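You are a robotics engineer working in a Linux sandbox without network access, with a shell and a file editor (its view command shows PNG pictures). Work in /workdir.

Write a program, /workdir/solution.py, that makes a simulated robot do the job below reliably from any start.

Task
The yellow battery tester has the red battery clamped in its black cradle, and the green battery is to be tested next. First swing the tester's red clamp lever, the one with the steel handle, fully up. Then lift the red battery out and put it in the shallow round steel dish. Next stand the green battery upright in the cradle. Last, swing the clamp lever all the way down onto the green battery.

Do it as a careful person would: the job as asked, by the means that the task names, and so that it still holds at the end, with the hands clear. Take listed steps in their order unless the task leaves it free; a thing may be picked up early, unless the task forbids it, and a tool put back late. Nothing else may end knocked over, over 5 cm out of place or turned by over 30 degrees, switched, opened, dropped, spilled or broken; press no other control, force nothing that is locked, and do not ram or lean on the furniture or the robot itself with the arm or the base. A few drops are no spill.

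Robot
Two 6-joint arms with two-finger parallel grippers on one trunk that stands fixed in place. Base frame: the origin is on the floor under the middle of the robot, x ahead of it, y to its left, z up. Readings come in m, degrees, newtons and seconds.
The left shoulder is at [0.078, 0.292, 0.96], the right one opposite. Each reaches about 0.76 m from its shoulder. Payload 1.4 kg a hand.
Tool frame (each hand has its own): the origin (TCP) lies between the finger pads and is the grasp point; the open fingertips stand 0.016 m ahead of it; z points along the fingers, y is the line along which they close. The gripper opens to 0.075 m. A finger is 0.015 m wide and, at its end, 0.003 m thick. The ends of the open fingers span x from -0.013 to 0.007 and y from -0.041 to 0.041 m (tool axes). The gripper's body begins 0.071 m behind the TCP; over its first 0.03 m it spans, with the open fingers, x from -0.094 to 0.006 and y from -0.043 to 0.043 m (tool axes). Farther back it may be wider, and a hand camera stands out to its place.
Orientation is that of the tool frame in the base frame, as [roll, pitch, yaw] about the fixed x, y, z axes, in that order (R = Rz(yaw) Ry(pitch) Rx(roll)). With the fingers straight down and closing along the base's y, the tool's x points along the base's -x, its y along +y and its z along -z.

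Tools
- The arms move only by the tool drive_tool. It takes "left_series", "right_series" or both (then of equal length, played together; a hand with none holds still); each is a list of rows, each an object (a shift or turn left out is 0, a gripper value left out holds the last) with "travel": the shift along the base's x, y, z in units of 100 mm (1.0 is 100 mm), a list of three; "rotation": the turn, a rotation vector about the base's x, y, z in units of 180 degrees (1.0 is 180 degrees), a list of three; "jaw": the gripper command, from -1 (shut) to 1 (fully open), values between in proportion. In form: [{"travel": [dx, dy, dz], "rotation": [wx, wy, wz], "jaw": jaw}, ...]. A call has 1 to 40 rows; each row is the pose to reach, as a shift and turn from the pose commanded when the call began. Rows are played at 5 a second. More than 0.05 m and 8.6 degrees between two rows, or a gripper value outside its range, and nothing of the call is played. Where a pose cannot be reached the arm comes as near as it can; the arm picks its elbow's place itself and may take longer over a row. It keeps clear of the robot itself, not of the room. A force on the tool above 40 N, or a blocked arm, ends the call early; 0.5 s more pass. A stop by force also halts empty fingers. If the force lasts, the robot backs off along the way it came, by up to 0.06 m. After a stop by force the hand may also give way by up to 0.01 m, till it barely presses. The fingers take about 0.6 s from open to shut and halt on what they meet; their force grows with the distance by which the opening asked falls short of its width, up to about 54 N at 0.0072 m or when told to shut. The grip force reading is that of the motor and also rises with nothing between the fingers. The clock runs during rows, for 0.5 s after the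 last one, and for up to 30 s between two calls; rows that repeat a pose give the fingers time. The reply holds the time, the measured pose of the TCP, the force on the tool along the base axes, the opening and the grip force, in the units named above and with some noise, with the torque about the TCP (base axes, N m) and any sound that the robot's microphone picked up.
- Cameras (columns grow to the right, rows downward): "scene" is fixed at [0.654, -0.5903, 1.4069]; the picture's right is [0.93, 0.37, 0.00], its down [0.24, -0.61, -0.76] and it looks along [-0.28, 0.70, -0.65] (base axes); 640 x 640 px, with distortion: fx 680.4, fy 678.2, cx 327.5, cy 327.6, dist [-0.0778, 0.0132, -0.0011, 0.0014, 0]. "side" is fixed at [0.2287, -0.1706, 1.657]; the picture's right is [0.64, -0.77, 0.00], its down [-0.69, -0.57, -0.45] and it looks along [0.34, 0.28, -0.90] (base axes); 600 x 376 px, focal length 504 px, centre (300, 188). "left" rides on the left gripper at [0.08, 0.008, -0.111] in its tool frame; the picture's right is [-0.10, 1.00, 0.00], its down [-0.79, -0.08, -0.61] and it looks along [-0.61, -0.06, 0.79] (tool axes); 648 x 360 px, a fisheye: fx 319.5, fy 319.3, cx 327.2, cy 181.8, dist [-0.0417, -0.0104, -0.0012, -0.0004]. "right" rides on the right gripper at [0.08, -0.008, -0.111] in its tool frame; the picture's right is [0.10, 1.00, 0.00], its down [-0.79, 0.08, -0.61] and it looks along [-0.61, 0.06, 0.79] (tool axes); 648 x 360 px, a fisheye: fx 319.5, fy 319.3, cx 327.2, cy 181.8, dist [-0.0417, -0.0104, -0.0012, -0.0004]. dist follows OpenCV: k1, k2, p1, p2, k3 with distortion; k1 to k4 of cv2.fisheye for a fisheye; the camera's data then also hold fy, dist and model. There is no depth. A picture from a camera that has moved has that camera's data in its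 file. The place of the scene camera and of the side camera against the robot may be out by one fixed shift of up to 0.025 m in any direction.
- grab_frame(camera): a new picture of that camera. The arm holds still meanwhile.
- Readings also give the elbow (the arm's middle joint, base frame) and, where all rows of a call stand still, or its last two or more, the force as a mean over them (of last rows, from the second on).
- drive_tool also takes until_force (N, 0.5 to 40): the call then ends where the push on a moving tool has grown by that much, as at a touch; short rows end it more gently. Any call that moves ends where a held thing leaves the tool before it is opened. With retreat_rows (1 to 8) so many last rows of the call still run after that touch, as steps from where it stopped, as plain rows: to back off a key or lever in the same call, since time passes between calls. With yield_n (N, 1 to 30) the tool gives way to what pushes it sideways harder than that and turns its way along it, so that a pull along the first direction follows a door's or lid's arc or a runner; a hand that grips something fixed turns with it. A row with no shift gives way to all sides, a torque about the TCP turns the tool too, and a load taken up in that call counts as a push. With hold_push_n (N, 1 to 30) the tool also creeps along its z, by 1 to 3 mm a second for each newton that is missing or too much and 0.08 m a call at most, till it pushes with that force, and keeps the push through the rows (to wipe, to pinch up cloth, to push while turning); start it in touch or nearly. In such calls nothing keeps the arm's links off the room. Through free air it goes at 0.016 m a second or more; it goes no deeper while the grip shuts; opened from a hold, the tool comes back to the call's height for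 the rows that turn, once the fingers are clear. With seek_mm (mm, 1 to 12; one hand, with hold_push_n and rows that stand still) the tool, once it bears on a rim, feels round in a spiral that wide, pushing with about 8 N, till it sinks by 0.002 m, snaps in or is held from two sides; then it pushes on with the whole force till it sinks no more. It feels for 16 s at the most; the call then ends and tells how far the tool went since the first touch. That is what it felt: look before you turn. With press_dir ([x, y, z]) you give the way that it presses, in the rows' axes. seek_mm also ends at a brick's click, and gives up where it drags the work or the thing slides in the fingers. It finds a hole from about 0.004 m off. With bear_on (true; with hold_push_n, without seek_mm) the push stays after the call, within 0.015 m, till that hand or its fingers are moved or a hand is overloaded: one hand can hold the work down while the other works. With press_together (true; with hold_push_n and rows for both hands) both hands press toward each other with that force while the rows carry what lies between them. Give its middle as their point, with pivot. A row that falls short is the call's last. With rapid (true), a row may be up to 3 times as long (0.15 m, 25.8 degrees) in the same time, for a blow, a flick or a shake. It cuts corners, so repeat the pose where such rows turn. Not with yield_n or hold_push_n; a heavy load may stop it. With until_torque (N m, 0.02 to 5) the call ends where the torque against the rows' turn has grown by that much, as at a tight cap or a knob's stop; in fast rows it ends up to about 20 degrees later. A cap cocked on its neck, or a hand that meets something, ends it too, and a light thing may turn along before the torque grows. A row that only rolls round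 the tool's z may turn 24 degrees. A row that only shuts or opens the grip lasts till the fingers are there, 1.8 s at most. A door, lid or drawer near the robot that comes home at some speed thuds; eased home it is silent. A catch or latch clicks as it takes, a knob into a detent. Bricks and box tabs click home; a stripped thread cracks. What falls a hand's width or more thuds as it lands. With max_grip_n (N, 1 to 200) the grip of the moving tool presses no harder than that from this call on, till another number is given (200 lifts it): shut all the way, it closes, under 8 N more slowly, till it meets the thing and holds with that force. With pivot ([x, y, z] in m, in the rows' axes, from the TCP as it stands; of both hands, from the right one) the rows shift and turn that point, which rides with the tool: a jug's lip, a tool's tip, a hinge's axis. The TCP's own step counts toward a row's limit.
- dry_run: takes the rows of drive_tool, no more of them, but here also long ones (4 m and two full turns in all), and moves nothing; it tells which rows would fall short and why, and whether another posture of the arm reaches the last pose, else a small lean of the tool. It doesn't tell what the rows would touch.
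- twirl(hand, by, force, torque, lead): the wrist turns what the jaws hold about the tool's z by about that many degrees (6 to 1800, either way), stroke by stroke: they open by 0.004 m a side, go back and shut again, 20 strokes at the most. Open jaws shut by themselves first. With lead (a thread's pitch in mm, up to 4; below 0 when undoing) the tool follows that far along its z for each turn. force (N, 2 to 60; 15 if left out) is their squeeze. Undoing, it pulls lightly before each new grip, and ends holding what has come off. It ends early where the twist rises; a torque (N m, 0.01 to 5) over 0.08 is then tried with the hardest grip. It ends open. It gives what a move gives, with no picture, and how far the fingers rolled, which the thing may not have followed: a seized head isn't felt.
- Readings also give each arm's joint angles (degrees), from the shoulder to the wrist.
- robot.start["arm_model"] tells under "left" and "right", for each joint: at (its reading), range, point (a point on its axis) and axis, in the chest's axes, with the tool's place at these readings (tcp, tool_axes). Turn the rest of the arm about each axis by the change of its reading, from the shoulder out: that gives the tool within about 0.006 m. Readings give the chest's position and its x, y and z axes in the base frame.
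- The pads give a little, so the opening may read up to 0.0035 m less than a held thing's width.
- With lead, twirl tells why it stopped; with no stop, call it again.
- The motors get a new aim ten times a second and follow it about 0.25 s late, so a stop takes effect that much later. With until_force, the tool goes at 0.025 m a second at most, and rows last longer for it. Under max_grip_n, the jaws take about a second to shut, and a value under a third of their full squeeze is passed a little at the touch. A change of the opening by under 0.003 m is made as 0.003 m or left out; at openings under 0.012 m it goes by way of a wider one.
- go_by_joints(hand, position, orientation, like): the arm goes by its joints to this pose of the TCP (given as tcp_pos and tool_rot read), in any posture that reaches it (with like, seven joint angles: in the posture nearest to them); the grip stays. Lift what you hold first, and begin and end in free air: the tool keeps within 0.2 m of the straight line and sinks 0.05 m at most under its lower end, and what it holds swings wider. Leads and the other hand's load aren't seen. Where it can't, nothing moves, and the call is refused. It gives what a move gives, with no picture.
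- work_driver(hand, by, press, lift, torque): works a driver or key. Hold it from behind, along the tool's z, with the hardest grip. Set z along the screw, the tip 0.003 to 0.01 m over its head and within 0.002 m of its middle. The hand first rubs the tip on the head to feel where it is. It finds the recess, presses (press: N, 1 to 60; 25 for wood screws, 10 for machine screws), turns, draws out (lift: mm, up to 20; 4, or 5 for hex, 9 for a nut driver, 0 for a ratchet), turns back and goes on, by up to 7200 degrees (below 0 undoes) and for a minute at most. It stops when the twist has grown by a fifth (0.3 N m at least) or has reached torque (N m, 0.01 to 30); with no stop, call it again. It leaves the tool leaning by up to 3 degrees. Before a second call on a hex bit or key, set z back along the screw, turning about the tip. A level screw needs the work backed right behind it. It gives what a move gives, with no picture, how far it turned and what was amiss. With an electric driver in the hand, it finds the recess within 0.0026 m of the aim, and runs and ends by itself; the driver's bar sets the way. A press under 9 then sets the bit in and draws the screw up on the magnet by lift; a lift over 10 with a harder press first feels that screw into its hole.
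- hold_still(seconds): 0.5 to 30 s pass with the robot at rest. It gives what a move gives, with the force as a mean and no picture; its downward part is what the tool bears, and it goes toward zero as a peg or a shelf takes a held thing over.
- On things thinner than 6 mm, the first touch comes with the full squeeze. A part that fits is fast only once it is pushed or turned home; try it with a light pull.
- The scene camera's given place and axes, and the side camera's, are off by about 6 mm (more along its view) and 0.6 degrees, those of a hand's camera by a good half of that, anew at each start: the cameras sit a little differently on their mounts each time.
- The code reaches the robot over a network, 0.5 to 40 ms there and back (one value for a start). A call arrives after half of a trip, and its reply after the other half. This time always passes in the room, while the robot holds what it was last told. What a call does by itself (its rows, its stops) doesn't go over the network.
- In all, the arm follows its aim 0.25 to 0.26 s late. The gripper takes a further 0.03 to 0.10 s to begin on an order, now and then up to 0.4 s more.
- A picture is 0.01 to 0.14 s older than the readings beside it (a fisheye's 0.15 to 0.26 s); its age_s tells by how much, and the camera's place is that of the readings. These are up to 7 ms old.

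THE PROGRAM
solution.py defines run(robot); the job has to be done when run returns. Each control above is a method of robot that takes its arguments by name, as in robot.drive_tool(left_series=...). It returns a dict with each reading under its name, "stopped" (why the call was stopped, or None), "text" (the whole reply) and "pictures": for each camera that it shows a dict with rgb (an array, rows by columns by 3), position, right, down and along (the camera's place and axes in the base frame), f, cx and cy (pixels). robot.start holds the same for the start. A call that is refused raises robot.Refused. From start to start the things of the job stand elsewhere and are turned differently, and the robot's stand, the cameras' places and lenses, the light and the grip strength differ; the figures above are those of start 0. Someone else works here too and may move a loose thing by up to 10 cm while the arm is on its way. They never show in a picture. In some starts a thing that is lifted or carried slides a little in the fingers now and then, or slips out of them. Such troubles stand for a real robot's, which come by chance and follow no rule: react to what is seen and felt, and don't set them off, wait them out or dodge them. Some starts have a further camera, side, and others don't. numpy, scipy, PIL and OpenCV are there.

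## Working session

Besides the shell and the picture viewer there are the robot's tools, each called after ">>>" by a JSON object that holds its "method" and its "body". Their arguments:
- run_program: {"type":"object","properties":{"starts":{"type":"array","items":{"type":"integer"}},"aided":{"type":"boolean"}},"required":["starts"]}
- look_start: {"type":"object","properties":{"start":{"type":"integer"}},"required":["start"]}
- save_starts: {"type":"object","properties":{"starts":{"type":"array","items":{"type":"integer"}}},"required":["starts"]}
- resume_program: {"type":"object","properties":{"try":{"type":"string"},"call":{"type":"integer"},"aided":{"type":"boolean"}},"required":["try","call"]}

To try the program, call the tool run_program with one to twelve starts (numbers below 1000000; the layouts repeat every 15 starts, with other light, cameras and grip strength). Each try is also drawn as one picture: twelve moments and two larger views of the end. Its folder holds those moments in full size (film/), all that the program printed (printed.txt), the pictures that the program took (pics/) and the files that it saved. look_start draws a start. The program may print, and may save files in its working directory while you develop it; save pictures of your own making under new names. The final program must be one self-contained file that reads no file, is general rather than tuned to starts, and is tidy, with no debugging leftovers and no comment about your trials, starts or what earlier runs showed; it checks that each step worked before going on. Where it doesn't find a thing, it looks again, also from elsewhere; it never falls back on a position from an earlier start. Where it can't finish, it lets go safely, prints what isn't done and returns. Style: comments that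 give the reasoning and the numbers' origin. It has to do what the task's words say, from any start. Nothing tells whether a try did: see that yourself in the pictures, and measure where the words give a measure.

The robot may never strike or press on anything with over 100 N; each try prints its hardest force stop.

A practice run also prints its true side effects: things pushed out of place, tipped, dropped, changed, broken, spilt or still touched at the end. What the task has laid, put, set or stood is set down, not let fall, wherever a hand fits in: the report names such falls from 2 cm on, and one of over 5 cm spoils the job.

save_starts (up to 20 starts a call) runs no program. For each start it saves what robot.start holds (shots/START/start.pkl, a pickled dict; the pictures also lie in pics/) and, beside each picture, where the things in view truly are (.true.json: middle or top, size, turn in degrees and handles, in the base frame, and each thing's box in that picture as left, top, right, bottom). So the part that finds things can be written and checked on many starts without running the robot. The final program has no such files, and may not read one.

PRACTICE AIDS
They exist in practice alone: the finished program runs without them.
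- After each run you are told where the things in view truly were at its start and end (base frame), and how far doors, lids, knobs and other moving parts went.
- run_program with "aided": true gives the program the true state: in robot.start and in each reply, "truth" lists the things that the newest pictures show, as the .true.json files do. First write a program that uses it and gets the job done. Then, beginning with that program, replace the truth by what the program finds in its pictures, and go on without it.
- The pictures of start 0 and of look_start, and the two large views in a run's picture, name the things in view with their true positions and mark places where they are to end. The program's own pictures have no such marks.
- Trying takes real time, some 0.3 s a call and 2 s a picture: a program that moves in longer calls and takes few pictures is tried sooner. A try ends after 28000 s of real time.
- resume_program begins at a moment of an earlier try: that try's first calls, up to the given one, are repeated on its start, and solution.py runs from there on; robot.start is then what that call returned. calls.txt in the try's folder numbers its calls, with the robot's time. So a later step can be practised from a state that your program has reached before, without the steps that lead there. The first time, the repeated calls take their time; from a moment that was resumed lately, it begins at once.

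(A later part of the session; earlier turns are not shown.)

```bash
cd /workdir; ls; ls parts runs; cat parts/10_geom.py parts/20_solid.py
```

```text
build.sh
cal.pkl
cal1.py
cal2.py
cal3.py
cal4.py
dev.py
ident.py
kin.py
o1.txt
o2.txt
parts
pics
runs
shots
solution.py
start0
summ.py
t_find.py
v
zoom.py
parts:
10_geom.py
20_solid.py
30_view.py
40_find.py
50_hand.py
90_main.py

runs:
002_start11
003_start13
003_start3
004_start11
004_start3
004_start8
005_start8
006_start13
006_start8
import cv2
import numpy as np
from scipy.ndimage import gaussian_filter1d, map_coordinates
from scipy.spatial import ConvexHull
from scipy.spatial.transform import Rotation

# ---------------------------------------------------------------- poses (4 x 4 matrices)

UP = np.array([0.0, 0.0, 1.0])


def pose(position=(0, 0, 0), rotation=np.eye(3)):
    T = np.eye(4)
    T[:3, :3], T[:3, 3] = rotation, position
    return T


def turn(axes, degrees):
    return Rotation.from_euler(axes, degrees, degrees=True).as_matrix()


def spin(vector):
    return Rotation.from_rotvec(vector).as_matrix()


def spin_of(R):
    return Rotation.from_matrix(R).as_rotvec()


def inv(T):
    return pose(-T[:3, :3].T @ T[:3, 3], T[:3, :3].T)


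def apply(T, points):
    return np.asarray(points, float) @ T[:3, :3].T + T[:3, 3]


def shifted(T, by):
    return pose(T[:3, 3] + by, T[:3, :3])


def unit(v):
    return v / (np.linalg.norm(v, axis=-1, keepdims=True) + 1e-12)


def bearing(v):
    return np.degrees(np.arctan2(v[1], v[0]))


def wrap(degrees):
    return (degrees + 180) % 360 - 180


def gap(A, B):
    """Shift and rotation vector that take pose A to pose B."""
    return B[:3, 3] - A[:3, 3], spin_of(B[:3, :3] @ A[:3, :3].T)


def hand_pose(position, tilt, yaw):
    """Fingers closing level, leaning `tilt` degrees from straight down toward the bearing `yaw`."""
    return pose(position, turn("z", yaw) @ turn("y", 180 - tilt))


# ---------------------------------------------------------------- shapes

PAINTS = ["yellow", "red", "green", "dark"]  # paints whose edges can be measured


class Solid:
    """A convex piece of one paint. "plain" shows no paint; "unknown" hides whatever is behind it."""

    def __init__(self, paint, corners):
        self.paint, self.corners = paint, np.asarray(corners, float)
        self.faces = np.unique(ConvexHull(self.corners).equations.round(7), axis=0)

    def depth(self, origin, rays):
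        """Distance along each ray to the solid; infinite where the ray misses it."""
        slope = rays @ self.faces[:, :3].T
        slope[slope == 0] = 1e-12
        t = -(self.faces[:, :3] @ origin + self.faces[:, 3]) / slope
        enter, leave = np.where(slope < 0, t, 0).max(1), np.where(slope > 0, t, np.inf).min(1)
        return np.where(enter < leave, enter, np.inf)


def block(paint, xs, ys, zs, radius=0.0):
    """A box between these limits, its edges rounded by `radius`."""
    centres = np.array([(x, y, z) for x in xs for y in ys for z in zs], float)
    if radius == 0:
        return Solid(paint, centres)
    outward = np.sign(centres - centres.mean(0))
    octant = unit(np.array([(i, j, 3 - i - j) for i in range(4) for j in range(4 - i)], float))
    return Solid(paint, (centres[:, None] + radius * outward[:, None] * (octant - 1)).reshape(-1, 3))


def drum(paint, x, y, *rings, sides=32):
    """A round upright piece from its (radius, height) rings."""
    angles = np.arange(sides) * 2 * np.pi / sides
    return Solid(paint, [(x + r * np.cos(a), y + r * np.sin(a), z) for r, z in rings for a in angles])


# Sizes in m, measured on the things themselves. The tester's frame has its origin on the bench
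# under the middle of the cradle, x from the cradle to the lever's post, and z up.
BENCH = 0.78  # height of the bench top
CRADLE_FLOOR, CRADLE_RIM = 0.027, 0.039
HINGE = np.array([0.037, 0.0, 0.094])
LEVER_UP = 100.0  # degrees from lying on a battery to the upper stop
CELL_RADIUS, CELL_LENGTH = 0.0164, 0.0582  # a D cell without its plus nub
DISH_RIM, DISH_HEIGHT, DISH_BASE, DISH_FLOOR = 0.0615, 0.027, 0.040, 0.004

TESTER_MIDDLE = np.array([0.021, -0.044, 0.015])
TESTER = [
    block("yellow", (-0.0342, 0.076), (-0.1192, 0.031), (0, 0.0222), radius=0.006),
    *[block("plain", xs, ys, (0.0222, CRADLE_RIM)) for side in ((-0.0238, -0.019), (0.019, 0.0238))
      for xs, ys in ((side, (-0.0238, 0.0238)), ((-0.0238, 0.0238), side))],  # the cradle's walls
    block("plain", (-0.019, 0.019), (-0.019, 0.019), (0.0222, CRADLE_FLOOR)),
    block("plain", (0.0322, 0.0426), (-0.0068, 0.0068), (0.0222, 0.092)),  # post
    drum("plain", 0.041, -0.0793, (0.0292, 0.0222), (0.0292, 0.0315)),  # dial
    drum("plain", -0.0122, -0.0844, (0.0133, 0.0222), (0.0133, 0.0253)),  # the test button's collar
    drum("red", -0.0122, -0.0844, (0.0096, 0.0253), (0.0096, 0.0357)),  # test button
    *[drum("plain", 0.0563, y, (0.0087, 0.0222), (0.0087, 0.024), (0.003, 0.031), sides=16)
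      for y in (0.006, -0.024)],  # lamps
]
# The lever's frame has its origin in the hinge, and is the tester's when the lever is down.
LEVER = [
    block("red", (-0.0502, 0.0), (-0.0083, 0.0083), (-0.001, 0.0025)),
    drum("plain", -0.037, 0, (0.0075, -0.007), (0.0075, -0.001), sides=16),  # brass contact
    *[block("plain", xs, (-0.0034, 0.0034), (0.0025, 0.026)) for xs in ((-0.0495, -0.043), (-0.0155, -0.009))],
    Solid("plain", [(x, y, z) for y in (-0.0034, 0.0034)
                    for x, z in ((-0.0495, 0.026), (-0.040, 0.0335), (-0.0185, 0.0335), (-0.009, 0.026))]),
]
# A battery's frame has its origin in its middle and z toward its plus end.
CELL = {paint: [drum(paint, 0, 0, (CELL_RADIUS - 0.001, -CELL_LENGTH / 2), (CELL_RADIUS, 0.001 - CELL_LENGTH / 2),
                     (CELL_RADIUS, CELL_LENGTH / 2 - 0.001), (CELL_RADIUS - 0.001, CELL_LENGTH / 2))]
        for paint in ("red", "green")}


def lever_pose(tester, angle):
    return tester @ pose(HINGE, turn("y", angle))


def gripper(opening, paint="unknown"):
    """The two wedge-shaped fingers and the slide behind them, in the tool's frame."""
    solids = [block("unknown", (-0.094, 0.008), (-opening / 2 - 0.032, opening / 2 + 0.032), (-0.1, -0.038))]
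    for side in (-1, 1):
        # Cross-sections from the tip back: z, inner face, outer face, far edge.
        cuts = [[(x, side * (opening / 2 + y), z)
                 for x, y in ((0.006, inner), (0.006, outer), (far, inner), (far, inner + 0.002))]
                for z, inner, outer, far in ((0.0165, 0.0001, 0.0034, -0.0048), (-0.003, 0.0001, 0.0056, -0.0212),
                                             (-0.04, 0.0046, 0.0198, -0.0545))]
        solids += [Solid(paint, cuts[0] + cuts[1]), Solid(paint, cuts[1] + cuts[2])]
    return solids
```

```bash
cd /workdir; cat parts/30_view.py parts/40_find.py
```

```text
# ---------------------------------------------------------------- pictures


class View:
    """One picture with its lens, its place and a map of each paint's strength."""

    def __init__(self, picture):
        self.rgb = np.asarray(picture["rgb"], np.float32)
        axes = np.array([picture["right"], picture["down"], picture["along"]], float).T
        self.T = pose(picture["position"], Rotation.from_matrix(axes).as_matrix())
        self.f = np.array([picture["f"], picture.get("fy", picture["f"])], float)
        self.centre = np.array([picture["cx"], picture["cy"]], float)
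        self.fisheye = picture.get("model") == "fisheye"
        self.dist = np.array(picture.get("dist", np.zeros(5)), float)
        self.size = np.array(self.rgb.shape[1::-1])
        self.blockers = []  # (solids, pose) of what is known to stand in the way

        # Most of the room is grey, so the middling colour of the paler pixels is the cast.
        flat = self.rgb[::4, ::4].reshape(-1, 3)
        top = flat.max(1)
        pale = flat[(top > 50) & (top < 245) & (flat.min(1) > 0.6 * top)]
        if len(pale) > 100:
            self.rgb = self.rgb / np.median(pale / pale.mean(1, keepdims=True), axis=0).astype(np.float32)
        r, g, b = np.moveaxis(cv2.GaussianBlur(self.rgb, (0, 0), 0.6), 2, 0)
        top = np.maximum(np.maximum(r, g), b)
        self.grey = (r + g + b) / 3
        # Differences of channels are linear in a blurred edge's mix, which keeps the edge in place.
        self.paint = {"yellow": np.minimum(r, g) - b, "red": r - np.maximum(g, b),
                      "green": g - np.maximum(r, b), "dark": -self.grey}
        self.mask = {"yellow": (self.paint["yellow"] > 0.33 * top + 5) & (g > 0.68 * r) & (g < 1.1 * r),
                     "red": self.paint["red"] > 0.36 * top + 5,
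                     "green": self.paint["green"] > 0.15 * top + 4}

    def pixels(self, points):
        """Pixels of points given in the camera's axes."""
        x, y, z = np.moveaxis(points, -1, 0)
        k = self.dist
        if self.fisheye:
            r = np.hypot(x, y) + 1e-12
            t = np.minimum(np.arctan2(r, z), 1.5)
            s = t * (1 + t**2 * (k[0] + t**2 * (k[1] + t**2 * (k[2] + t**2 * k[3])))) / r
            u, v = s * x, s * y
        else:
            z = np.maximum(z, 0.5 * np.hypot(x, y) + 1e-9)  # the lens formula folds back far outside
            x, y = x / z, y / z
            r2 = x * x + y * y
            s = 1 + r2 * (k[0] + r2 * (k[1] + r2 * k[4]))
            u = s * x + 2 * k[2] * x * y + k[3] * (r2 + 2 * x * x)
            v = s * y + k[2] * (r2 + 2 * y * y) + 2 * k[3] * x * y
        return np.stack([u, v], -1) * self.f + self.centre

    def rays(self, pixels):
        """Directions of pixels in the camera's axes."""
        K = np.array([[self.f[0], 0, self.centre[0]], [0, self.f[1], self.centre[1]], [0, 0, 1]])
        undistort = cv2.fisheye.undistortPoints if self.fisheye else cv2.undistortPoints
        flat = undistort(np.asarray(pixels, float).reshape(-1, 1, 2), K, self.dist).reshape(-1, 2)
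        return unit(np.c_[flat, np.ones(len(flat))])

    def project(self, points):
        return self.pixels(apply(inv(self.T), points))

    def on_level(self, pixel, height):
        """Where a pixel's ray comes down to that height, or None if it doesn't."""
        ray = self.T[:3, :3] @ self.rays(pixel)[0]
        reach = (height - self.T[2, 3]) / min(ray[2], -1e-9)
        return self.T[:3, 3] + reach * ray if 0.03 < reach < 2.5 else None

    def inside(self, pixels, margin=2):
        ok = ((pixels >= margin) & (pixels <= self.size - 1 - margin)).all(-1)
        if self.fisheye:  # the lens's circle ends at about one focal length from the centre
            ok &= np.linalg.norm((pixels - self.centre) / self.f, axis=-1) < 0.98
        return ok

    def first_hit(self, placed, pixels):
        """For each pixel the index of the nearest of these (solid, pose) pairs; -1 for none."""
        rays = self.rays(pixels) @ self.T[:3, :3].T
        nearest, index = np.full(len(rays), np.inf), np.full(len(rays), -1)
        for i, (solid, T) in enumerate(placed):
            depth = solid.depth(apply(inv(T), self.T[:3, 3]), rays @ T[:3, :3])
            index[depth < nearest] = i
            nearest = np.minimum(nearest, depth)
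        return index

    def scene(self, solids, T, others=()):
        return [(s, P) for group, P in [(solids, T), *others, *self.blockers] for s in group]

    def outline(self, solid, T, spacing):
        """Points on a solid's outline: ends of their edge, share along it, pixels, outward normals."""
        corners = apply(inv(self.T) @ T, solid.corners)
        if corners[:, 2].min() < 0.004:
            return None
        a = cv2.convexHull((1000 * corners[:, :2] / corners[:, 2:]).astype(np.float32), returnPoints=False)[:, 0]
        b = np.roll(a, -1)
        ends = np.r_[0, np.cumsum(np.linalg.norm(self.pixels(corners[b]) - self.pixels(corners[a]), axis=1))]
        along = np.arange(spacing / 2, min(ends[-1], 3000), spacing)
        if len(along) < 3:
            return None
        k = np.searchsorted(ends, along) - 1
        share = ((along - ends[k]) / (ends[k + 1] - ends[k]))[:, None]
        a, b = a[k], b[k]
        points = corners[a] + share * (corners[b] - corners[a])
        pixels = self.pixels(points)
        tangent = unit(self.pixels(points + 1e-4 * unit(corners[b] - corners[a])) - pixels)
        return a, b, share, pixels, np.c_[tangent[:, 1], -tangent[:, 0]]

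    def edges(self, solids, T, others=(), spacing=3.0):
        """The paint edges that a thing at T would show: points on it, normals, and the paint inside."""
        placed = self.scene(solids, T, others)
        paints = np.array([s.paint for s, _ in placed] + ["room"])
        rows = []
        for i, solid in enumerate(solids):
            line = self.outline(solid, T, spacing) if solid.paint != "unknown" else None
            if line is not None:
                a, b, share, pixels, normals = line
                points = solid.corners[a] + share * (solid.corners[b] - solid.corners[a])
                rows.append(np.c_[np.full(len(a), i), points, pixels, normals, a, b, share][self.inside(pixels, 4)])
        rows = np.vstack(rows) if rows else np.zeros((0, 11))
        if len(rows) == 0:
            return np.zeros((0, 3)), np.zeros((0, 2)), np.array([], str)
        own, points, pixels, normals = rows[:, 0].astype(int), rows[:, 1:4], rows[:, 4:6], rows[:, 6:8]
        probes = np.vstack([pixels + d * normals for d in (-2.5, -0.7, 0.7, 2.5)])
        hits = self.first_hit(placed, probes).reshape(4, -1)
        deep, inner, outer, far = paints[hits]
        inner_shows, outer_shows = np.isin(inner, PAINTS), np.isin(outer, PAINTS)
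        keep = (hits[1] == own) & (inner != outer) & (deep == inner) & (far == outer) & (outer != "unknown")
        keep &= inner_shows | outer_shows
        normals = np.where(inner_shows[:, None], normals, -normals)
        self.dev = rows[keep]
        return points[keep], normals[keep], np.where(inner_shows, inner, outer)[keep]

    def find_edges(self, pixels, normals, paints, reach):
        """Offsets along the normals at which each paint ends, and which of them were found."""
        steps = np.arange(-reach - 3, reach + 3.01, 0.5)
        where = pixels[:, None] + steps[None, :, None] * normals[:, None]
        offsets, found = np.zeros(len(pixels)), np.zeros(len(pixels), bool)
        for paint in set(paints):
            k = np.flatnonzero(paints == paint)
            at = [where[k, :, 1], where[k, :, 0]]
            fall = -gaussian_filter1d(map_coordinates(self.paint[paint], at, order=1, mode="nearest"),
                                      1.4, axis=1, order=1)
            peaks = (fall[:, 6:-6] >= np.maximum(fall[:, 5:-7], fall[:, 7:-5])) & (fall[:, 6:-6] > 1.2)
            worth = peaks * fall[:, 6:-6] * np.exp(-0.5 * (steps[6:-6] / reach) ** 2)
            if paint in self.mask:  # the paint must show just inside, and should be gone just outside
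                shown = map_coordinates(self.mask[paint].astype(np.float32), at, order=1, mode="nearest")
                worth *= (np.maximum(shown[:, 3:-9], shown[:, 1:-11]) > 0.3) * (1.25 - shown[:, 11:-1])
            j, n = worth.argmax(1) + 6, np.arange(len(k))
            before, peak, after = fall[n, j - 1], fall[n, j], fall[n, j + 1]
            bend = np.minimum(before - 2 * peak + after, -1e-6)
            offsets[k] = steps[j] + 0.5 * np.clip(0.5 * (before - after) / bend, -1, 1)
            found[k] = worth.max(1) > 0
        return offsets, found

    def fit(self, solids, guess, slack, others=(), reaches=(14, 10, 7, 5, 3, 3, 2, 2), start=None, spacing=3.0):
        """Pose near `guess` at which a thing's paint edges lie on those of the picture.

        slack: how far the guess may be out, along (m) and about (degrees) the thing's own axes.
        Returns the pose, the share of its edges that are matched, and their number.
        """
        slack = np.r_[slack[:3], np.radians(slack[3:])]
        T = guess if start is None else start
        share = count = 0
        for reach in reaches:
            points, normals, paints = self.edges(solids, T, others, spacing)
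            if len(points) < 8:
                return T, 0.0, 0
            pixels = self.project(apply(T, points))
            offsets, found = self.find_edges(pixels, normals, paints, reach)
            nudges = [pose(d[:3], spin(d[3:])) for d in 1e-5 * np.eye(6)]
            J = np.stack([((self.project(apply(T @ N, points)) - pixels) * normals).sum(1) / 1e-5
                          for N in nudges], 1)
            astray = inv(guess) @ T
            astray = np.r_[astray[:3, 3], spin_of(astray[:3, :3])]
            step, scale = np.zeros(6), max(0.7, reach / 4)
            for _ in range(6):
                # Neighbouring points err together, so each counts as if it were 2 px uncertain.
                weight = found / (1 + ((offsets - J @ step) / scale) ** 2) / max(2.0, scale) ** 2
                step = np.linalg.solve(J.T @ (J * weight[:, None]) + np.diag(slack ** -2),
                                       J.T @ (weight * offsets) - astray / slack ** 2)
            T = T @ pose(step[:3], spin(step[3:]))
            count = int((found & (np.abs(offsets - J @ step) < 1.3)).sum())
            share = count / len(points)
        return T, share, count

    def draw(self, solids, T, others):
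        """The paint that the camera would see about a thing: its box in the picture, paints, and which are its own."""
        lines = [line[3] for line in (self.outline(s, T, 4.0) for s in solids) if line is not None]
        if not lines:
            return None
        low = np.clip(np.vstack(lines).min(0) - 6, 0, self.size).astype(int)
        high = np.clip(np.vstack(lines).max(0) + 7, 0, self.size).astype(int)
        if (high - low).min() < 8:
            return None
        stride = max(1, int(np.sqrt(np.prod(high - low) / 1500)))
        u, v = np.meshgrid(np.arange(low[0], high[0], stride), np.arange(low[1], high[1], stride))
        placed = self.scene(solids, T, others)
        hits = self.first_hit(placed, np.c_[u.ravel(), v.ravel()] + (stride - 1) / 2).reshape(u.shape)
        hits = hits.repeat(stride, 0).repeat(stride, 1)[:high[1] - low[1], :high[0] - low[0]]
        paints = np.array([s.paint for s, _ in placed] + ["room"])[hits]
        return np.s_[low[1]:high[1], low[0]:high[0]], paints, (hits >= 0) & (hits < len(solids))

    def agreement(self, solids, T, others=()):
        """From 0 to 1: how well the patches of paint of a thing at T cover those in the picture."""
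        drawing = self.draw(solids, T, others)
        if drawing is None:
            return 0.0
        box, paints, own = drawing
        both = either = 0
        for paint in {s.paint for s in solids} & set(self.mask):
            mine, seen = own & (paints == paint), self.mask[paint][box]
            both += (mine & seen).sum()
            either += (mine | (seen & (paints != paint) & (paints != "unknown"))).sum()
        return both / (either + 10)

    def slide(self, solids, T, reach, others=()):
        """Moves a thing across the picture, by up to `reach` pixels, to where its paint is seen."""
        drawing = self.draw(solids, T, others)
        if drawing is None or drawing[2].sum() < 20:
            return T
        (rows, columns), paints, own = drawing
        score = np.zeros((2 * reach + 1,) * 2, np.float32)
        for paint in {s.paint for s in solids} & set(self.mask):
            stencil = np.select([own & (paints == paint), (paints == paint) | (paints == "unknown")], [1, 0], -0.7)
            seen = np.pad(self.mask[paint], reach)[rows.start:rows.stop + 2 * reach,
                                                   columns.start:columns.stop + 2 * reach]
            score += cv2.matchTemplate(seen.astype(np.float32), stencil.astype(np.float32), cv2.TM_CCORR)
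        away = np.hypot(*np.mgrid[-reach:reach + 1, -reach:reach + 1]) / reach
        dv, du = np.unravel_index((score * (1 - 0.15 * away) - away).argmax(), score.shape)
        middle = np.argwhere(own).mean(0)[::-1] + (columns.start, rows.start)
        before, after = self.rays([middle, middle + (du - reach, dv - reach)]) @ self.T[:3, :3].T
        return shifted(T, (after - before) * np.linalg.norm(T[:3, 3] - self.T[:3, 3]))

    def locate(self, solids, guess, slack, others=(), reach=40, spacing=3.0):
        """Like fit, for a guess that may be `reach` pixels out; the best of several beginnings."""
        tries = [self.fit(solids, guess, slack, others, (6, 4, 3, 2, 2), spacing=spacing)]
        if tries[0][1] < 0.9:
            near = self.slide(solids, guess, reach, others)
            sight = near[:3, 3] - self.T[:3, 3]
            for farther in (0, 0.08, -0.08):
                tries.append(self.fit(solids, guess, slack, others, start=shifted(near, farther * sight),
                                      spacing=spacing))
                if tries[-1][1] > 0.85:
                    break
        return max(tries, key=lambda t: t[1] * t[2])

    def cover(self, others):
        """A mask of the pixels that these things and the blockers take up."""
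        mask = np.zeros(self.grey.shape, np.uint8)
        for solid, T in self.scene([], None, others):
            line = self.outline(solid, T, 3.0)
            if line is not None:
                cv2.fillPoly(mask, [line[3].round().astype(np.int32)], 1)
        return cv2.dilate(mask, np.ones((5, 5), np.uint8))


# ---------------------------------------------------------------- finding things

WORK_AREA = np.array([[0.18, -0.6], [0.86, 0.6]])  # the part of the bench that the arms reach


def in_work_area(point):
    return point is not None and (WORK_AREA[0] < point[:2]).all() and (point[:2] < WORK_AREA[1]).all()


def blobs(view, paint, height, smallest, largest):
    """Patches of a paint with about the right area (m^2), as points at that height over the bench."""
    mask = cv2.morphologyEx(view.mask[paint].astype(np.uint8), cv2.MORPH_CLOSE, np.ones((3, 3), np.uint8))
    _, _, stats, centres = cv2.connectedComponentsWithStats(mask)
    for pixels, centre in zip(stats[1:, cv2.CC_STAT_AREA], centres[1:]):
        point = view.on_level(centre, BENCH + height) if pixels > 40 and view.inside(centre) else None
        if in_work_area(point):
            if smallest < pixels * (np.linalg.norm(point - view.T[:3, 3]) / view.f[0]) ** 2 < largest:
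                yield centre, point


def upright(T):
    """The same place and heading, standing on the bench."""
    return pose((T[0, 3], T[1, 3], BENCH), turn("z", bearing(T[:3, 0])))


def tester_parts(tester, angle, cell=None):
    """What stands on the tester, as (solids, pose) pairs."""
    parts = [(LEVER, lever_pose(tester, angle))]
    if cell:
        parts.append((CELL[cell], seat(tester)))
    return parts


def seat(tester):
    """The pose of a battery that stands in the cradle."""
    return tester @ pose((0, 0, CRADLE_FLOOR + CELL_LENGTH / 2))


def find_tester(view, angle, cell, slack):
    """The tester at any place and heading in one view: (pose, matched edge points), or None."""
    best = None
    for _, point in blobs(view, "yellow", 0.02, 0.002, 0.03):
        guesses = []
        for yaw in range(-180, 180, 15):
            T = pose(rotation=turn("z", yaw))
            T = upright(shifted(T, point - apply(T, TESTER_MIDDLE)))
            T = view.slide(TESTER, T, 30, tester_parts(T, angle, cell))
            guesses.append((view.agreement(TESTER, T, tester_parts(T, angle, cell)), T))
        for _, T in sorted(guesses, key=lambda guess: -guess[0])[:3]:
            for reaches in ((12, 9, 7, 5), (5, 3, 2, 2)):  # what stands on it moves along between rounds
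                T, share, count = view.fit(TESTER, upright(T), slack, tester_parts(T, angle, cell), reaches, T)
            if share > 0.7 and count > 50 and (best is None or count * share > best[0]):
                best = (count * share, T, count)
    return best and best[1:]


def find_lever(view, tester, others):
    """The lever's angle, or None: its red plate is fitted with only the hinge free."""
    slack = [0.0006] * 3 + [0.3, 30, 0.3]
    likely = sorted(range(0, 110, 6), key=lambda a: -view.agreement(LEVER, lever_pose(tester, a), others))[:3]
    fits = [view.fit(LEVER, lever_pose(tester, a), slack, others, (6, 4, 3, 2, 2), spacing=1.5) for a in likely]
    T, share, count = max(fits, key=lambda fit: fit[1] * fit[2])
    along = tester[:3, :3].T @ T[:3, 0]
    return np.degrees(np.arctan2(-along[2], along[0])) if share > 0.6 and count > 12 else None


def cell_pose(middle, axis):
    side = unit(np.cross(axis, (1, 0, 0) if abs(axis[2]) > 0.7 else UP))
    return pose(middle, np.c_[np.cross(side, axis), side, axis])


def fit_cell(view, paint, guess, others, shift=0.012, lean=3.0, reach=40):
    """A battery near a guess: (pose, merit from 0 to 1), or None."""
    T, share, count = view.locate(CELL[paint], guess, [shift] * 3 + [lean, lean, 1], others, reach, spacing=2.0)
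    merit = share * view.agreement(CELL[paint], T, others)
    return (T, merit) if share > 0.65 and count > 18 and merit > 0.5 else None


def find_cells(view, paint, others):
    """Every battery of that paint in one view, standing or lying: a list of (pose, merit)."""
    found = []
    for pixel, _ in blobs(view, paint, 0.025, 0.0002, 0.005):
        guesses = []
        for height, axis in [(CELL_LENGTH / 2, UP)] + [(CELL_RADIUS, turn("z", a)[:, 0]) for a in range(0, 180, 20)]:
            middle = view.on_level(pixel, BENCH + height)
            if middle is not None:
                T = view.slide(CELL[paint], cell_pose(middle, axis), 25, others)
                guesses.append((view.agreement(CELL[paint], T, others), T))
        best = sorted(guesses[1:], key=lambda guess: -guess[0])[:2]
        fits = [fit_cell(view, paint, T, others, lean=3.0 if T[2, 2] > 0.7 else 8.0, reach=15)
                for agreement, T in guesses[:1] + best if agreement > 0.4]
        if any(fits):
            found.append(max(filter(None, fits), key=lambda fit: fit[1]))
    return found


def ring_scores(view, xs, ys, radius, height, hidden):
    """For each place on a level grid, how much of a circle about it lies on edges that run its way."""
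    grid = np.stack([*np.meshgrid(xs, ys), np.full((len(ys), len(xs)), height)], -1)
    pixels = view.project(grid).astype(np.float32)
    grey = np.log(cv2.GaussianBlur(view.grey, (0, 0), 0.7) + 25)
    du, dv = (cv2.remap(cv2.Sobel(grey, cv2.CV_32F, *d) / 8, pixels, None, cv2.INTER_LINEAR) for d in ((1, 0), (0, 1)))
    by_y, by_x = np.gradient(pixels, axis=(0, 1))
    slope = (du * by_x[..., 0] + dv * by_x[..., 1]) + 1j * (du * by_y[..., 0] + dv * by_y[..., 1])
    shown = view.inside(pixels) & (cv2.remap(hidden, pixels, None, cv2.INTER_NEAREST) == 0)
    # With doubled angles, bright and dark edges count alike and the bench's straight slots cancel out.
    edge = shown * np.minimum(np.hypot(du, dv) / 0.025, 1) * np.exp(2j * np.angle(slope))
    cell = xs[1] - xs[0]
    n = int(radius / cell) + 4
    y, x = np.mgrid[-n:n + 1, -n:n + 1] * cell
    ring = np.exp(-0.5 * ((np.hypot(x, y) - radius) / 0.0013) ** 2)
    ring /= ring.sum()

    def around(values, kernel):
        return cv2.filter2D(values.astype(np.float32), -1, kernel.astype(np.float32), borderType=cv2.BORDER_CONSTANT)

    twice = 2 * np.arctan2(y, x)
    total = around(edge.real, ring * np.cos(twice)) + around(edge.imag, ring * np.sin(twice))
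    return total / np.maximum(around(shown, ring), 0.7)


def find_dish(view, others, area=WORK_AREA, rises=(0.0,)):
    """The middle of the dish's underside and its score: the best match of its rim and its floor's edge."""
    xs, ys = (np.arange(low - 0.065, high + 0.065, 0.0015) for low, high in area.T)
    hidden = view.cover(others)
    best = (None, 0.0)
    for rise in rises:
        score = (0.6 * ring_scores(view, xs, ys, DISH_RIM, BENCH + rise + DISH_HEIGHT, hidden)
                 + 0.4 * ring_scores(view, xs, ys, DISH_BASE, BENCH + rise + DISH_FLOOR, hidden))
        j, i = np.unravel_index(score.argmax(), score.shape)
        if score[j, i] > best[1]:
            best = (np.array([xs[i], ys[j], BENCH + rise]), float(score[j, i]))
    return best
```

```bash
cd /workdir; cat parts/50_hand.py; cat parts/90_main.py; cat dev.py; cat build.sh
```

```text
# ---------------------------------------------------------------- the arms

WIDEST = 0.075  # the jaws' full opening
JOINTS = [0, 1, 3, 4, 5, 6]  # the third of the seven readings is no joint
# From the joints' lag behind their command: N m per radian under load, and the lag that friction leaves.
STIFFNESS = np.array([80.0, 80.0, 80.0, 10.0, 10.0, 10.0])
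FRICTION_LAG = np.radians([0.2, 0.5, 0.55, 0.42, 0.4, 0.35])


class Trouble(Exception):
    """A step didn't work; the text says what was seen."""


class Arm:
    """The joints of one arm, from the robot's own model."""

    def __init__(self, model, chest):
        self.at = np.radians(model["at"])[JOINTS]
        self.low, self.high = np.radians(model["range"])[JOINTS].T
        self.points = apply(chest, model["point"])[JOINTS]
        self.axes = unit(np.array(model["axis"])[JOINTS] @ chest[:3, :3].T)
        self.tool = chest @ pose(model["tcp"], Rotation.from_matrix(np.transpose(model["tool_axes"])).as_matrix())

    def forward(self, angles):
        """Tool poses and Jacobians for rows of joint angles."""
        T = np.tile(np.eye(4), (len(angles), 1, 1))
        points, axes = [], []
        for k in range(6):
            points.append(T[:, :3, :3] @ self.points[k] + T[:, :3, 3])
            axes.append(T[:, :3, :3] @ self.axes[k])
            joint = np.tile(np.eye(4), (len(angles), 1, 1))
            joint[:, :3, :3] = spin(np.outer(angles[:, k] - self.at[k], self.axes[k]))
            joint[:, :3, 3] = self.points[k] - joint[:, :3, :3] @ self.points[k]
            T = T @ joint
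        T = T @ self.tool
        points, axes = np.stack(points, 2), np.stack(axes, 2)
        return T, np.concatenate([np.cross(axes, T[:, :3, 3:] - points, axis=1), axes], 1)

    def inverse(self, poses):
        """Joint angles for these poses, and the degrees that each has to spare (below 0: out of reach)."""
        poses = np.asarray(poses)
        angles = np.tile(np.radians([0.0, 45, 60, 50, 90, 0]), (len(poses), 1))  # elbow up, wrist straight
        heading = np.arctan2(*(poses[:, :2, 3] - self.points[0, :2]).T[::-1])
        angles[:, 0] = heading * self.axes[0, 2]
        weight = np.array([1, 1, 1, 0.2, 0.2, 0.2])
        for _ in range(40):
            T, J = self.forward(angles)
            error = weight * np.c_[poses[:, :3, 3] - T[:, :3, 3],
                                   spin_of(poses[:, :3, :3] @ T[:, :3, :3].transpose(0, 2, 1))]
            if np.abs(error).max() < 1e-5:
                break
            Jt = (J * weight[:, None]).transpose(0, 2, 1)
            step = np.linalg.solve(Jt @ Jt.transpose(0, 2, 1) + 2e-5 * np.eye(6), Jt @ error[..., None])[..., 0]
            step *= np.minimum(1, 0.35 / (np.abs(step).max(1, keepdims=True) + 1e-12))
            angles = np.clip(angles + step, self.low - 0.1, self.high + 0.1)
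        spare = np.degrees(np.minimum(angles - self.low, self.high - angles))
        spare[:, 2] = (spare[:, 2] - 8) / 2.5  # near its stretch the elbow buys little reach per degree
        return angles, np.where(np.abs(error).max(1) < 5e-4, spare.min(1), -10.0)


def between(start, waypoints, step):
    """Poses on straight lines through the waypoints, at most `step` and 5 degrees apart."""
    poses = []
    for end in waypoints:
        shift, rotation = gap(start, end)
        n = int(np.ceil(max(1, np.linalg.norm(shift) / step, np.degrees(np.linalg.norm(rotation)) / 5)))
        poses += [pose(start[:3, 3] + shift * i / n, spin(rotation * i / n) @ start[:3, :3]) for i in range(1, n + 1)]
        start = end
    return poses


class Hand:
    """One arm with its gripper and camera.

    The readings are some millimetres and degrees out. `offset` and `twist`, measured with the hand's
    camera, turn them into the pose that the tool really has among the things on the bench.
    """

    def __init__(self, robot, side):
        self.robot, self.side, self.reply = robot, side, robot.start
        self.arm = Arm(robot.start["arm_model"][side],
                       pose(robot.start["chest position"], np.transpose(robot.start["chest axes"])))
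        self.offset, self.twist, self.placed = np.zeros(3), np.eye(3), False
        self.mount, self.mount_known = inv(self.reading) @ View(robot.start["pictures"][side]).T, False
        self.lag = np.zeros(6)  # how far friction keeps each joint behind its command
        self.strain = np.zeros(6)  # how much further the command leads because the hand bears on something
        self.carrying = None  # the paint of the battery in the jaws
        self.cell = np.eye(4)  # and its pose in the tool's frame

    def value(self, name):
        return np.array(self.reply[f"{self.side}_{name}"], float)

    @property
    def reading(self):
        return pose(self.value("tcp_pos"), turn("xyz", self.value("tool_rot")))

    @property
    def pose(self):
        return shifted(self.reading @ pose(rotation=self.twist), self.offset)

    @property
    def position(self):
        return self.pose[:3, 3]

    @property
    def opening(self):
        return float(self.value("opening"))

    def correct(self, true_pose):
        read = self.reading
        self.offset, self.twist = true_pose[:3, 3] - read[:3, 3], read[:3, :3].T @ true_pose[:3, :3]
        self.placed = True

    def solve(self, poses):
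        return self.arm.inverse([shifted(T, -self.offset) @ pose(rotation=self.twist.T) for T in poses])

    def spare(self, poses):
        return self.solve(poses)[1]

    def calibrate(self, view):
        """Finds the camera's true place on the hand from the outline of the open fingers."""
        view.T, view.blockers = self.pose @ self.mount, []
        fingers = gripper(self.opening, "dark")
        slack = [0.004] * 3 + [0.3] * 3  # the stated error of the mount
        fits = [view.fit(fingers, self.pose, slack, reaches=(reach, 12, 8, 6, 4, 3, 2, 2)) for reach in (12, 24)]
        T, share, _ = max(fits, key=lambda fit: fit[1])
        if share > 0.75:
            self.mount, self.mount_known = inv(T) @ view.T, True

    def see(self, picture=None):
        """A view through this hand's camera; the picture lags, so the hand must have come to rest."""
        view = View(picture or self.robot.grab_frame(camera=self.side)["pictures"][self.side])
        if not self.mount_known and self.opening > 0.06:
            self.calibrate(view)
        view.T, view.blockers = self.pose @ self.mount, [(gripper(max(self.opening, 0.001)), self.pose)]
        return view

    def send(self, steps, opening=None, **options):
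        """Plays (shift, rotation vector) rows, each counted from the present command."""
        jaw = {} if opening is None else {"jaw": float(np.clip(2 * opening / WIDEST - 1, -1, 1))}
        rows = [{"travel": (10 * d).tolist(), "rotation": (w / np.pi).tolist(), **jaw} for d, w in steps]
        self.reply = self.robot.drive_tool(**{f"{self.side}_series": rows}, **options)
        if self.carrying and opening is None and self.opening < 1.4 * CELL_RADIUS:
            paint, self.carrying = self.carrying, None
            raise Trouble(f"the {paint} battery left the fingers")
        if self.reply["stopped"] or "out of reach" in self.reply["text"]:
            self.lag[:], self.strain[:] = 0, 0
            raise Trouble(f"the {self.side} arm didn't finish a move ({self.reply['stopped'] or 'out of reach'})")

    def jaws(self, opening, force=200):
        self.send([(np.zeros(3), np.zeros(3))] * 3, opening, max_grip_n=force)

    def move(self, *waypoints, step=0.015, touching=False, push=None, opening=None):
        """Moves through the waypoints, each joint's command leading by its friction.

        touching: what the hand falls short is remembered as strain, to be taken back by a later push.
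        push: the force to end with, which the soft joints give only if their commands lead by its torque.
        """
        poses = between(self.pose, waypoints, step)
        angles, spare = self.solve([self.pose] + poses)
        if spare[1:].min() < min(spare[0], 0) - 1.5:
            raise Trouble(f"the {self.side} arm can't reach there")
        strain = self.strain
        if push is not None:
            strain = self.arm.forward(angles[-1:])[1][0, :3].T @ push / STIFFNESS
        commands = [angles[0] + self.lag + self.strain]
        lag = self.lag
        for i in range(1, len(angles)):
            # A joint that hardly has to move isn't pushed through its friction, or it would hunt.
            heed = np.clip((angles[i] - angles[i - 1]) / np.radians(0.06), -1, 1)
            lag = lag + np.abs(heed) * (np.sign(heed) * FRICTION_LAG - lag)
            commands.append(angles[i] + lag + self.strain + (strain - self.strain) * i / len(poses))
        commanded = self.arm.forward(np.array(commands))[0]
        # Rows beyond the robot's limit of 0.05 m are split; a change of push gets short ones.
        rows = [row for a, b in zip(commanded, commanded[1:])
                for row in between(a, [b], 0.045 if push is None else 0.008)]
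        base = commanded[0]
        for i in range(0, len(rows), 39):
            part = rows[i:i + 39]
            self.send([gap(base, row) for row in part + part[-1:]], opening)
            base = part[-1]
        behind = commands[-1] - strain - self.solve([self.pose])[0][0]
        self.lag = np.clip(behind, -FRICTION_LAG, FRICTION_LAG)
        self.strain = strain + behind - self.lag if touching else strain

    def go(self, *waypoints, within=0.002, **options):
        """Moves in free air, and takes out what is left of the error at the end."""
        self.move(*waypoints, **options)
        for _ in range(3):
            shift, rotation = gap(self.pose, waypoints[-1])
            if np.linalg.norm(shift) < within and np.linalg.norm(rotation) < np.radians(2):
                break
            self.move(waypoints[-1], step=0.006)

    def relax(self):
        """Takes the command back to where the hand is, so that it doesn't jump when it lets go."""
        if self.strain.any():
            self.move(self.pose, push=np.zeros(3))

def tr(r,name):
    return [t for t in r.get('truth',[]) if t['name']==name]
def note(h):
    for l in h.reply['text'].split('\n'):
        if not l.startswith(('left_','right_','chest','time','left joints','right joints')):print('   !',l[:150])
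def see(h,W,angle,cell,fix=True,other=None):
    r=h.robot.grab_frame(camera=h.side);v=View(r['pictures'][h.side]);v.T=h.pose@h.mount;v.blockers=[(gripper(h.opening),h.pose)]
    if other: v.blockers.append((gripper(0.001),other.pose))
    a=tr(r,'battery tester contact arm');a=a[0]['now'] if a else angle
    T,sh,n=v.locate(TESTER,W,[.01,.01,.01,3,3,3],[(LEVER,lever_pose(W,a))]+cell)
    if sh>.6 and fix:h.correct(W@inv(T)@h.pose)
    t=tr(r,'battery tester')
    print(h.side[0],'%.2f'%sh,'lev',a,t and (t[0]['centre'],t[0]['tilt']),'tcp',(1000*apply(inv(T if not fix else W),h.position)).round(),'F',h.force.round(),h.value('ft_torque')[1],'op',h.opening,h.value('grip_force'),'RF',np.round(h.reply['right_ft_force']))
    return a

class Spy:
    def __init__(s,r): s.r=r;s.start=r.start;s.log=[];s.Refused=r.Refused
    def __getattr__(s,n):
        def f(**k):
            o=getattr(s.r,n)(**k);s.log.append((n,k,{a:b for a,b in o.items() if a!='pictures'}));return o
        return f
def run(robot):
    import pickle
    robot=Spy(robot)
    np.set_printoptions(suppress=True)
    L,R=Hand(robot,'left'),Hand(robot,'right')
    for h in(L,R):h.calibrate(View(robot.start['pictures'][h.side]))
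    c=tr(robot.start,'battery tester cradle')[0]['top'];W=pose((c[0],c[1],BENCH))
    cell=[(CELL['red'],shifted(W,(0,0,CRADLE_FLOOR+CELL_LENGTH/2)))]
    spot=np.array([.005,-.105,.0222])
    def hold(up,back=0):
        T=W@hand_pose((0,0,0),45,45);T[:3,3]=apply(W,spot)+up*UP-T[:3,:3]@(.006,0,.0165+back);return T
    rng=np.random.default_rng(1)
    L.go(hand_pose((.4,.25,1.0),40,0),.01,.03)
    for i in range(25): L.go(hand_pose(np.array((.45,.22,.98))+rng.uniform(-.03,.03,3),45+rng.uniform(-8,8),rng.uniform(-10,10))@pose(rotation=turn('z',rng.uniform(-8,8))),tries=1,step=.01)
    for k in range(3):
        for sg in (1,-1,-1,1):
            for i in range(4): L.nudge(sg*.003*np.eye(3)[k])
    R.go(shifted(R.pose,(0,0,max(0,.97-R.position[2]))),0.02,0.04)
    R.go(hold(.05,.05),.01,.03);note(R);see(R,W,1,cell)
    R.go(hold(.015),.003,.01,opening=0);note(R);see(R,W,1,cell)
    R.go(hold(.003),.002,.005);note(R);see(R,W,1,cell)
    P=R.pose
    for i in range(10):
        d,w=gap(R.pose,P);d[2]=0
        R.nudge(d+P[:3,:3]@(.005,0,0)-.002*UP,w,step=.003,rest=2);print(R.force,(1000*apply(inv(W),R.position)).round(1));note(R)
        if R.force[2]>18:break
    see(R,W,1,cell,False)
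    pickle.dump(({a:b for a,b in robot.start.items() if a!='pictures'},robot.log),open('log.pkl','wb'))
import glob,json,pickle,sys,os
for f in sorted(glob.glob('/workdir/parts/[0-8]*.py')): exec(compile(open(f).read(),f,'exec'))
np.set_printoptions(precision=4,suppress=True,linewidth=170)
def loadpic(path):
    p=json.load(open(path+'.json'));p['rgb']=cv2.imread(path+'.png')[:,:,::-1].copy();return p
def truth(s):
    T={}
    for f in glob.glob(f'/workdir/shots/{s%15}/pics/*.true.json'):
        for t in json.load(open(f))['things']:
            n=t['name']
            if n=='torch battery': n='red' if t['centre'][2]>0.82 else 'green'
            T[n]=np.array(t.get('centre',t.get('top')))
    return T
def draw(v,items,z=3,crop=None,flip=None,edges=False):
    im=cv2.resize(np.clip(v.rgb,0,255).astype(np.uint8)[:,:,::-1],None,fx=z,fy=z,interpolation=cv2.INTER_CUBIC)
    allp=[]
    for k,(solids,T) in enumerate(items):
        if edges:
            P,N,C=v.edges(solids,T,items[:k]+items[k+1:]); px=v.project(apply(T,P)) if len(P) else np.zeros((0,2))
        else:
            px=[v.outline(s,T,2.5) for s in solids]; px=np.vstack([l[3] for l in px if l is not None]+[np.zeros((0,2))])
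        allp.append(px)
        for p in px: cv2.circle(im,tuple(((p+.5)*z-.5).round().astype(int).tolist()),1,[(255,255,0),(255,0,255),(0,255,0)][k%3],-1)
    if crop=='auto':
        a=np.vstack(allp);c=(a.min(0)+a.max(0))/2;h=(a.max(0)-a.min(0)).max()/2+8;crop=(c[0]-h,c[1]-h,c[0]+h,c[1]+h)
    if crop is not None:
        x0,y0,x1,y1=[int(c*z) for c in crop];im=cv2.copyMakeBorder(im,900,900,900,900,cv2.BORDER_CONSTANT)[y0+900:y1+900,x0+900:x1+900]
    return im[::-1,::-1] if (v.fisheye if flip is None else flip) else im
def sheet(ims,cols,size,name='v/a.png',labels=None):
    ims=[np.ascontiguousarray(cv2.resize(i,size,interpolation=cv2.INTER_AREA)) for i in ims]
    if labels:
        for i,l in zip(ims,labels): cv2.putText(i,str(l),(4,16),0,0.55,(0,0,0),3);cv2.putText(i,str(l),(4,16),0,0.55,(0,255,255),1)
    while len(ims)%cols: ims.append(np.zeros_like(ims[0]))
    cv2.imwrite('/workdir/'+name,np.vstack([np.hstack(ims[i:i+cols]) for i in range(0,len(ims),cols)]))
cd /workdir; cat parts/[0-9]*.py > solution.py; python3 -c "import solution"
```

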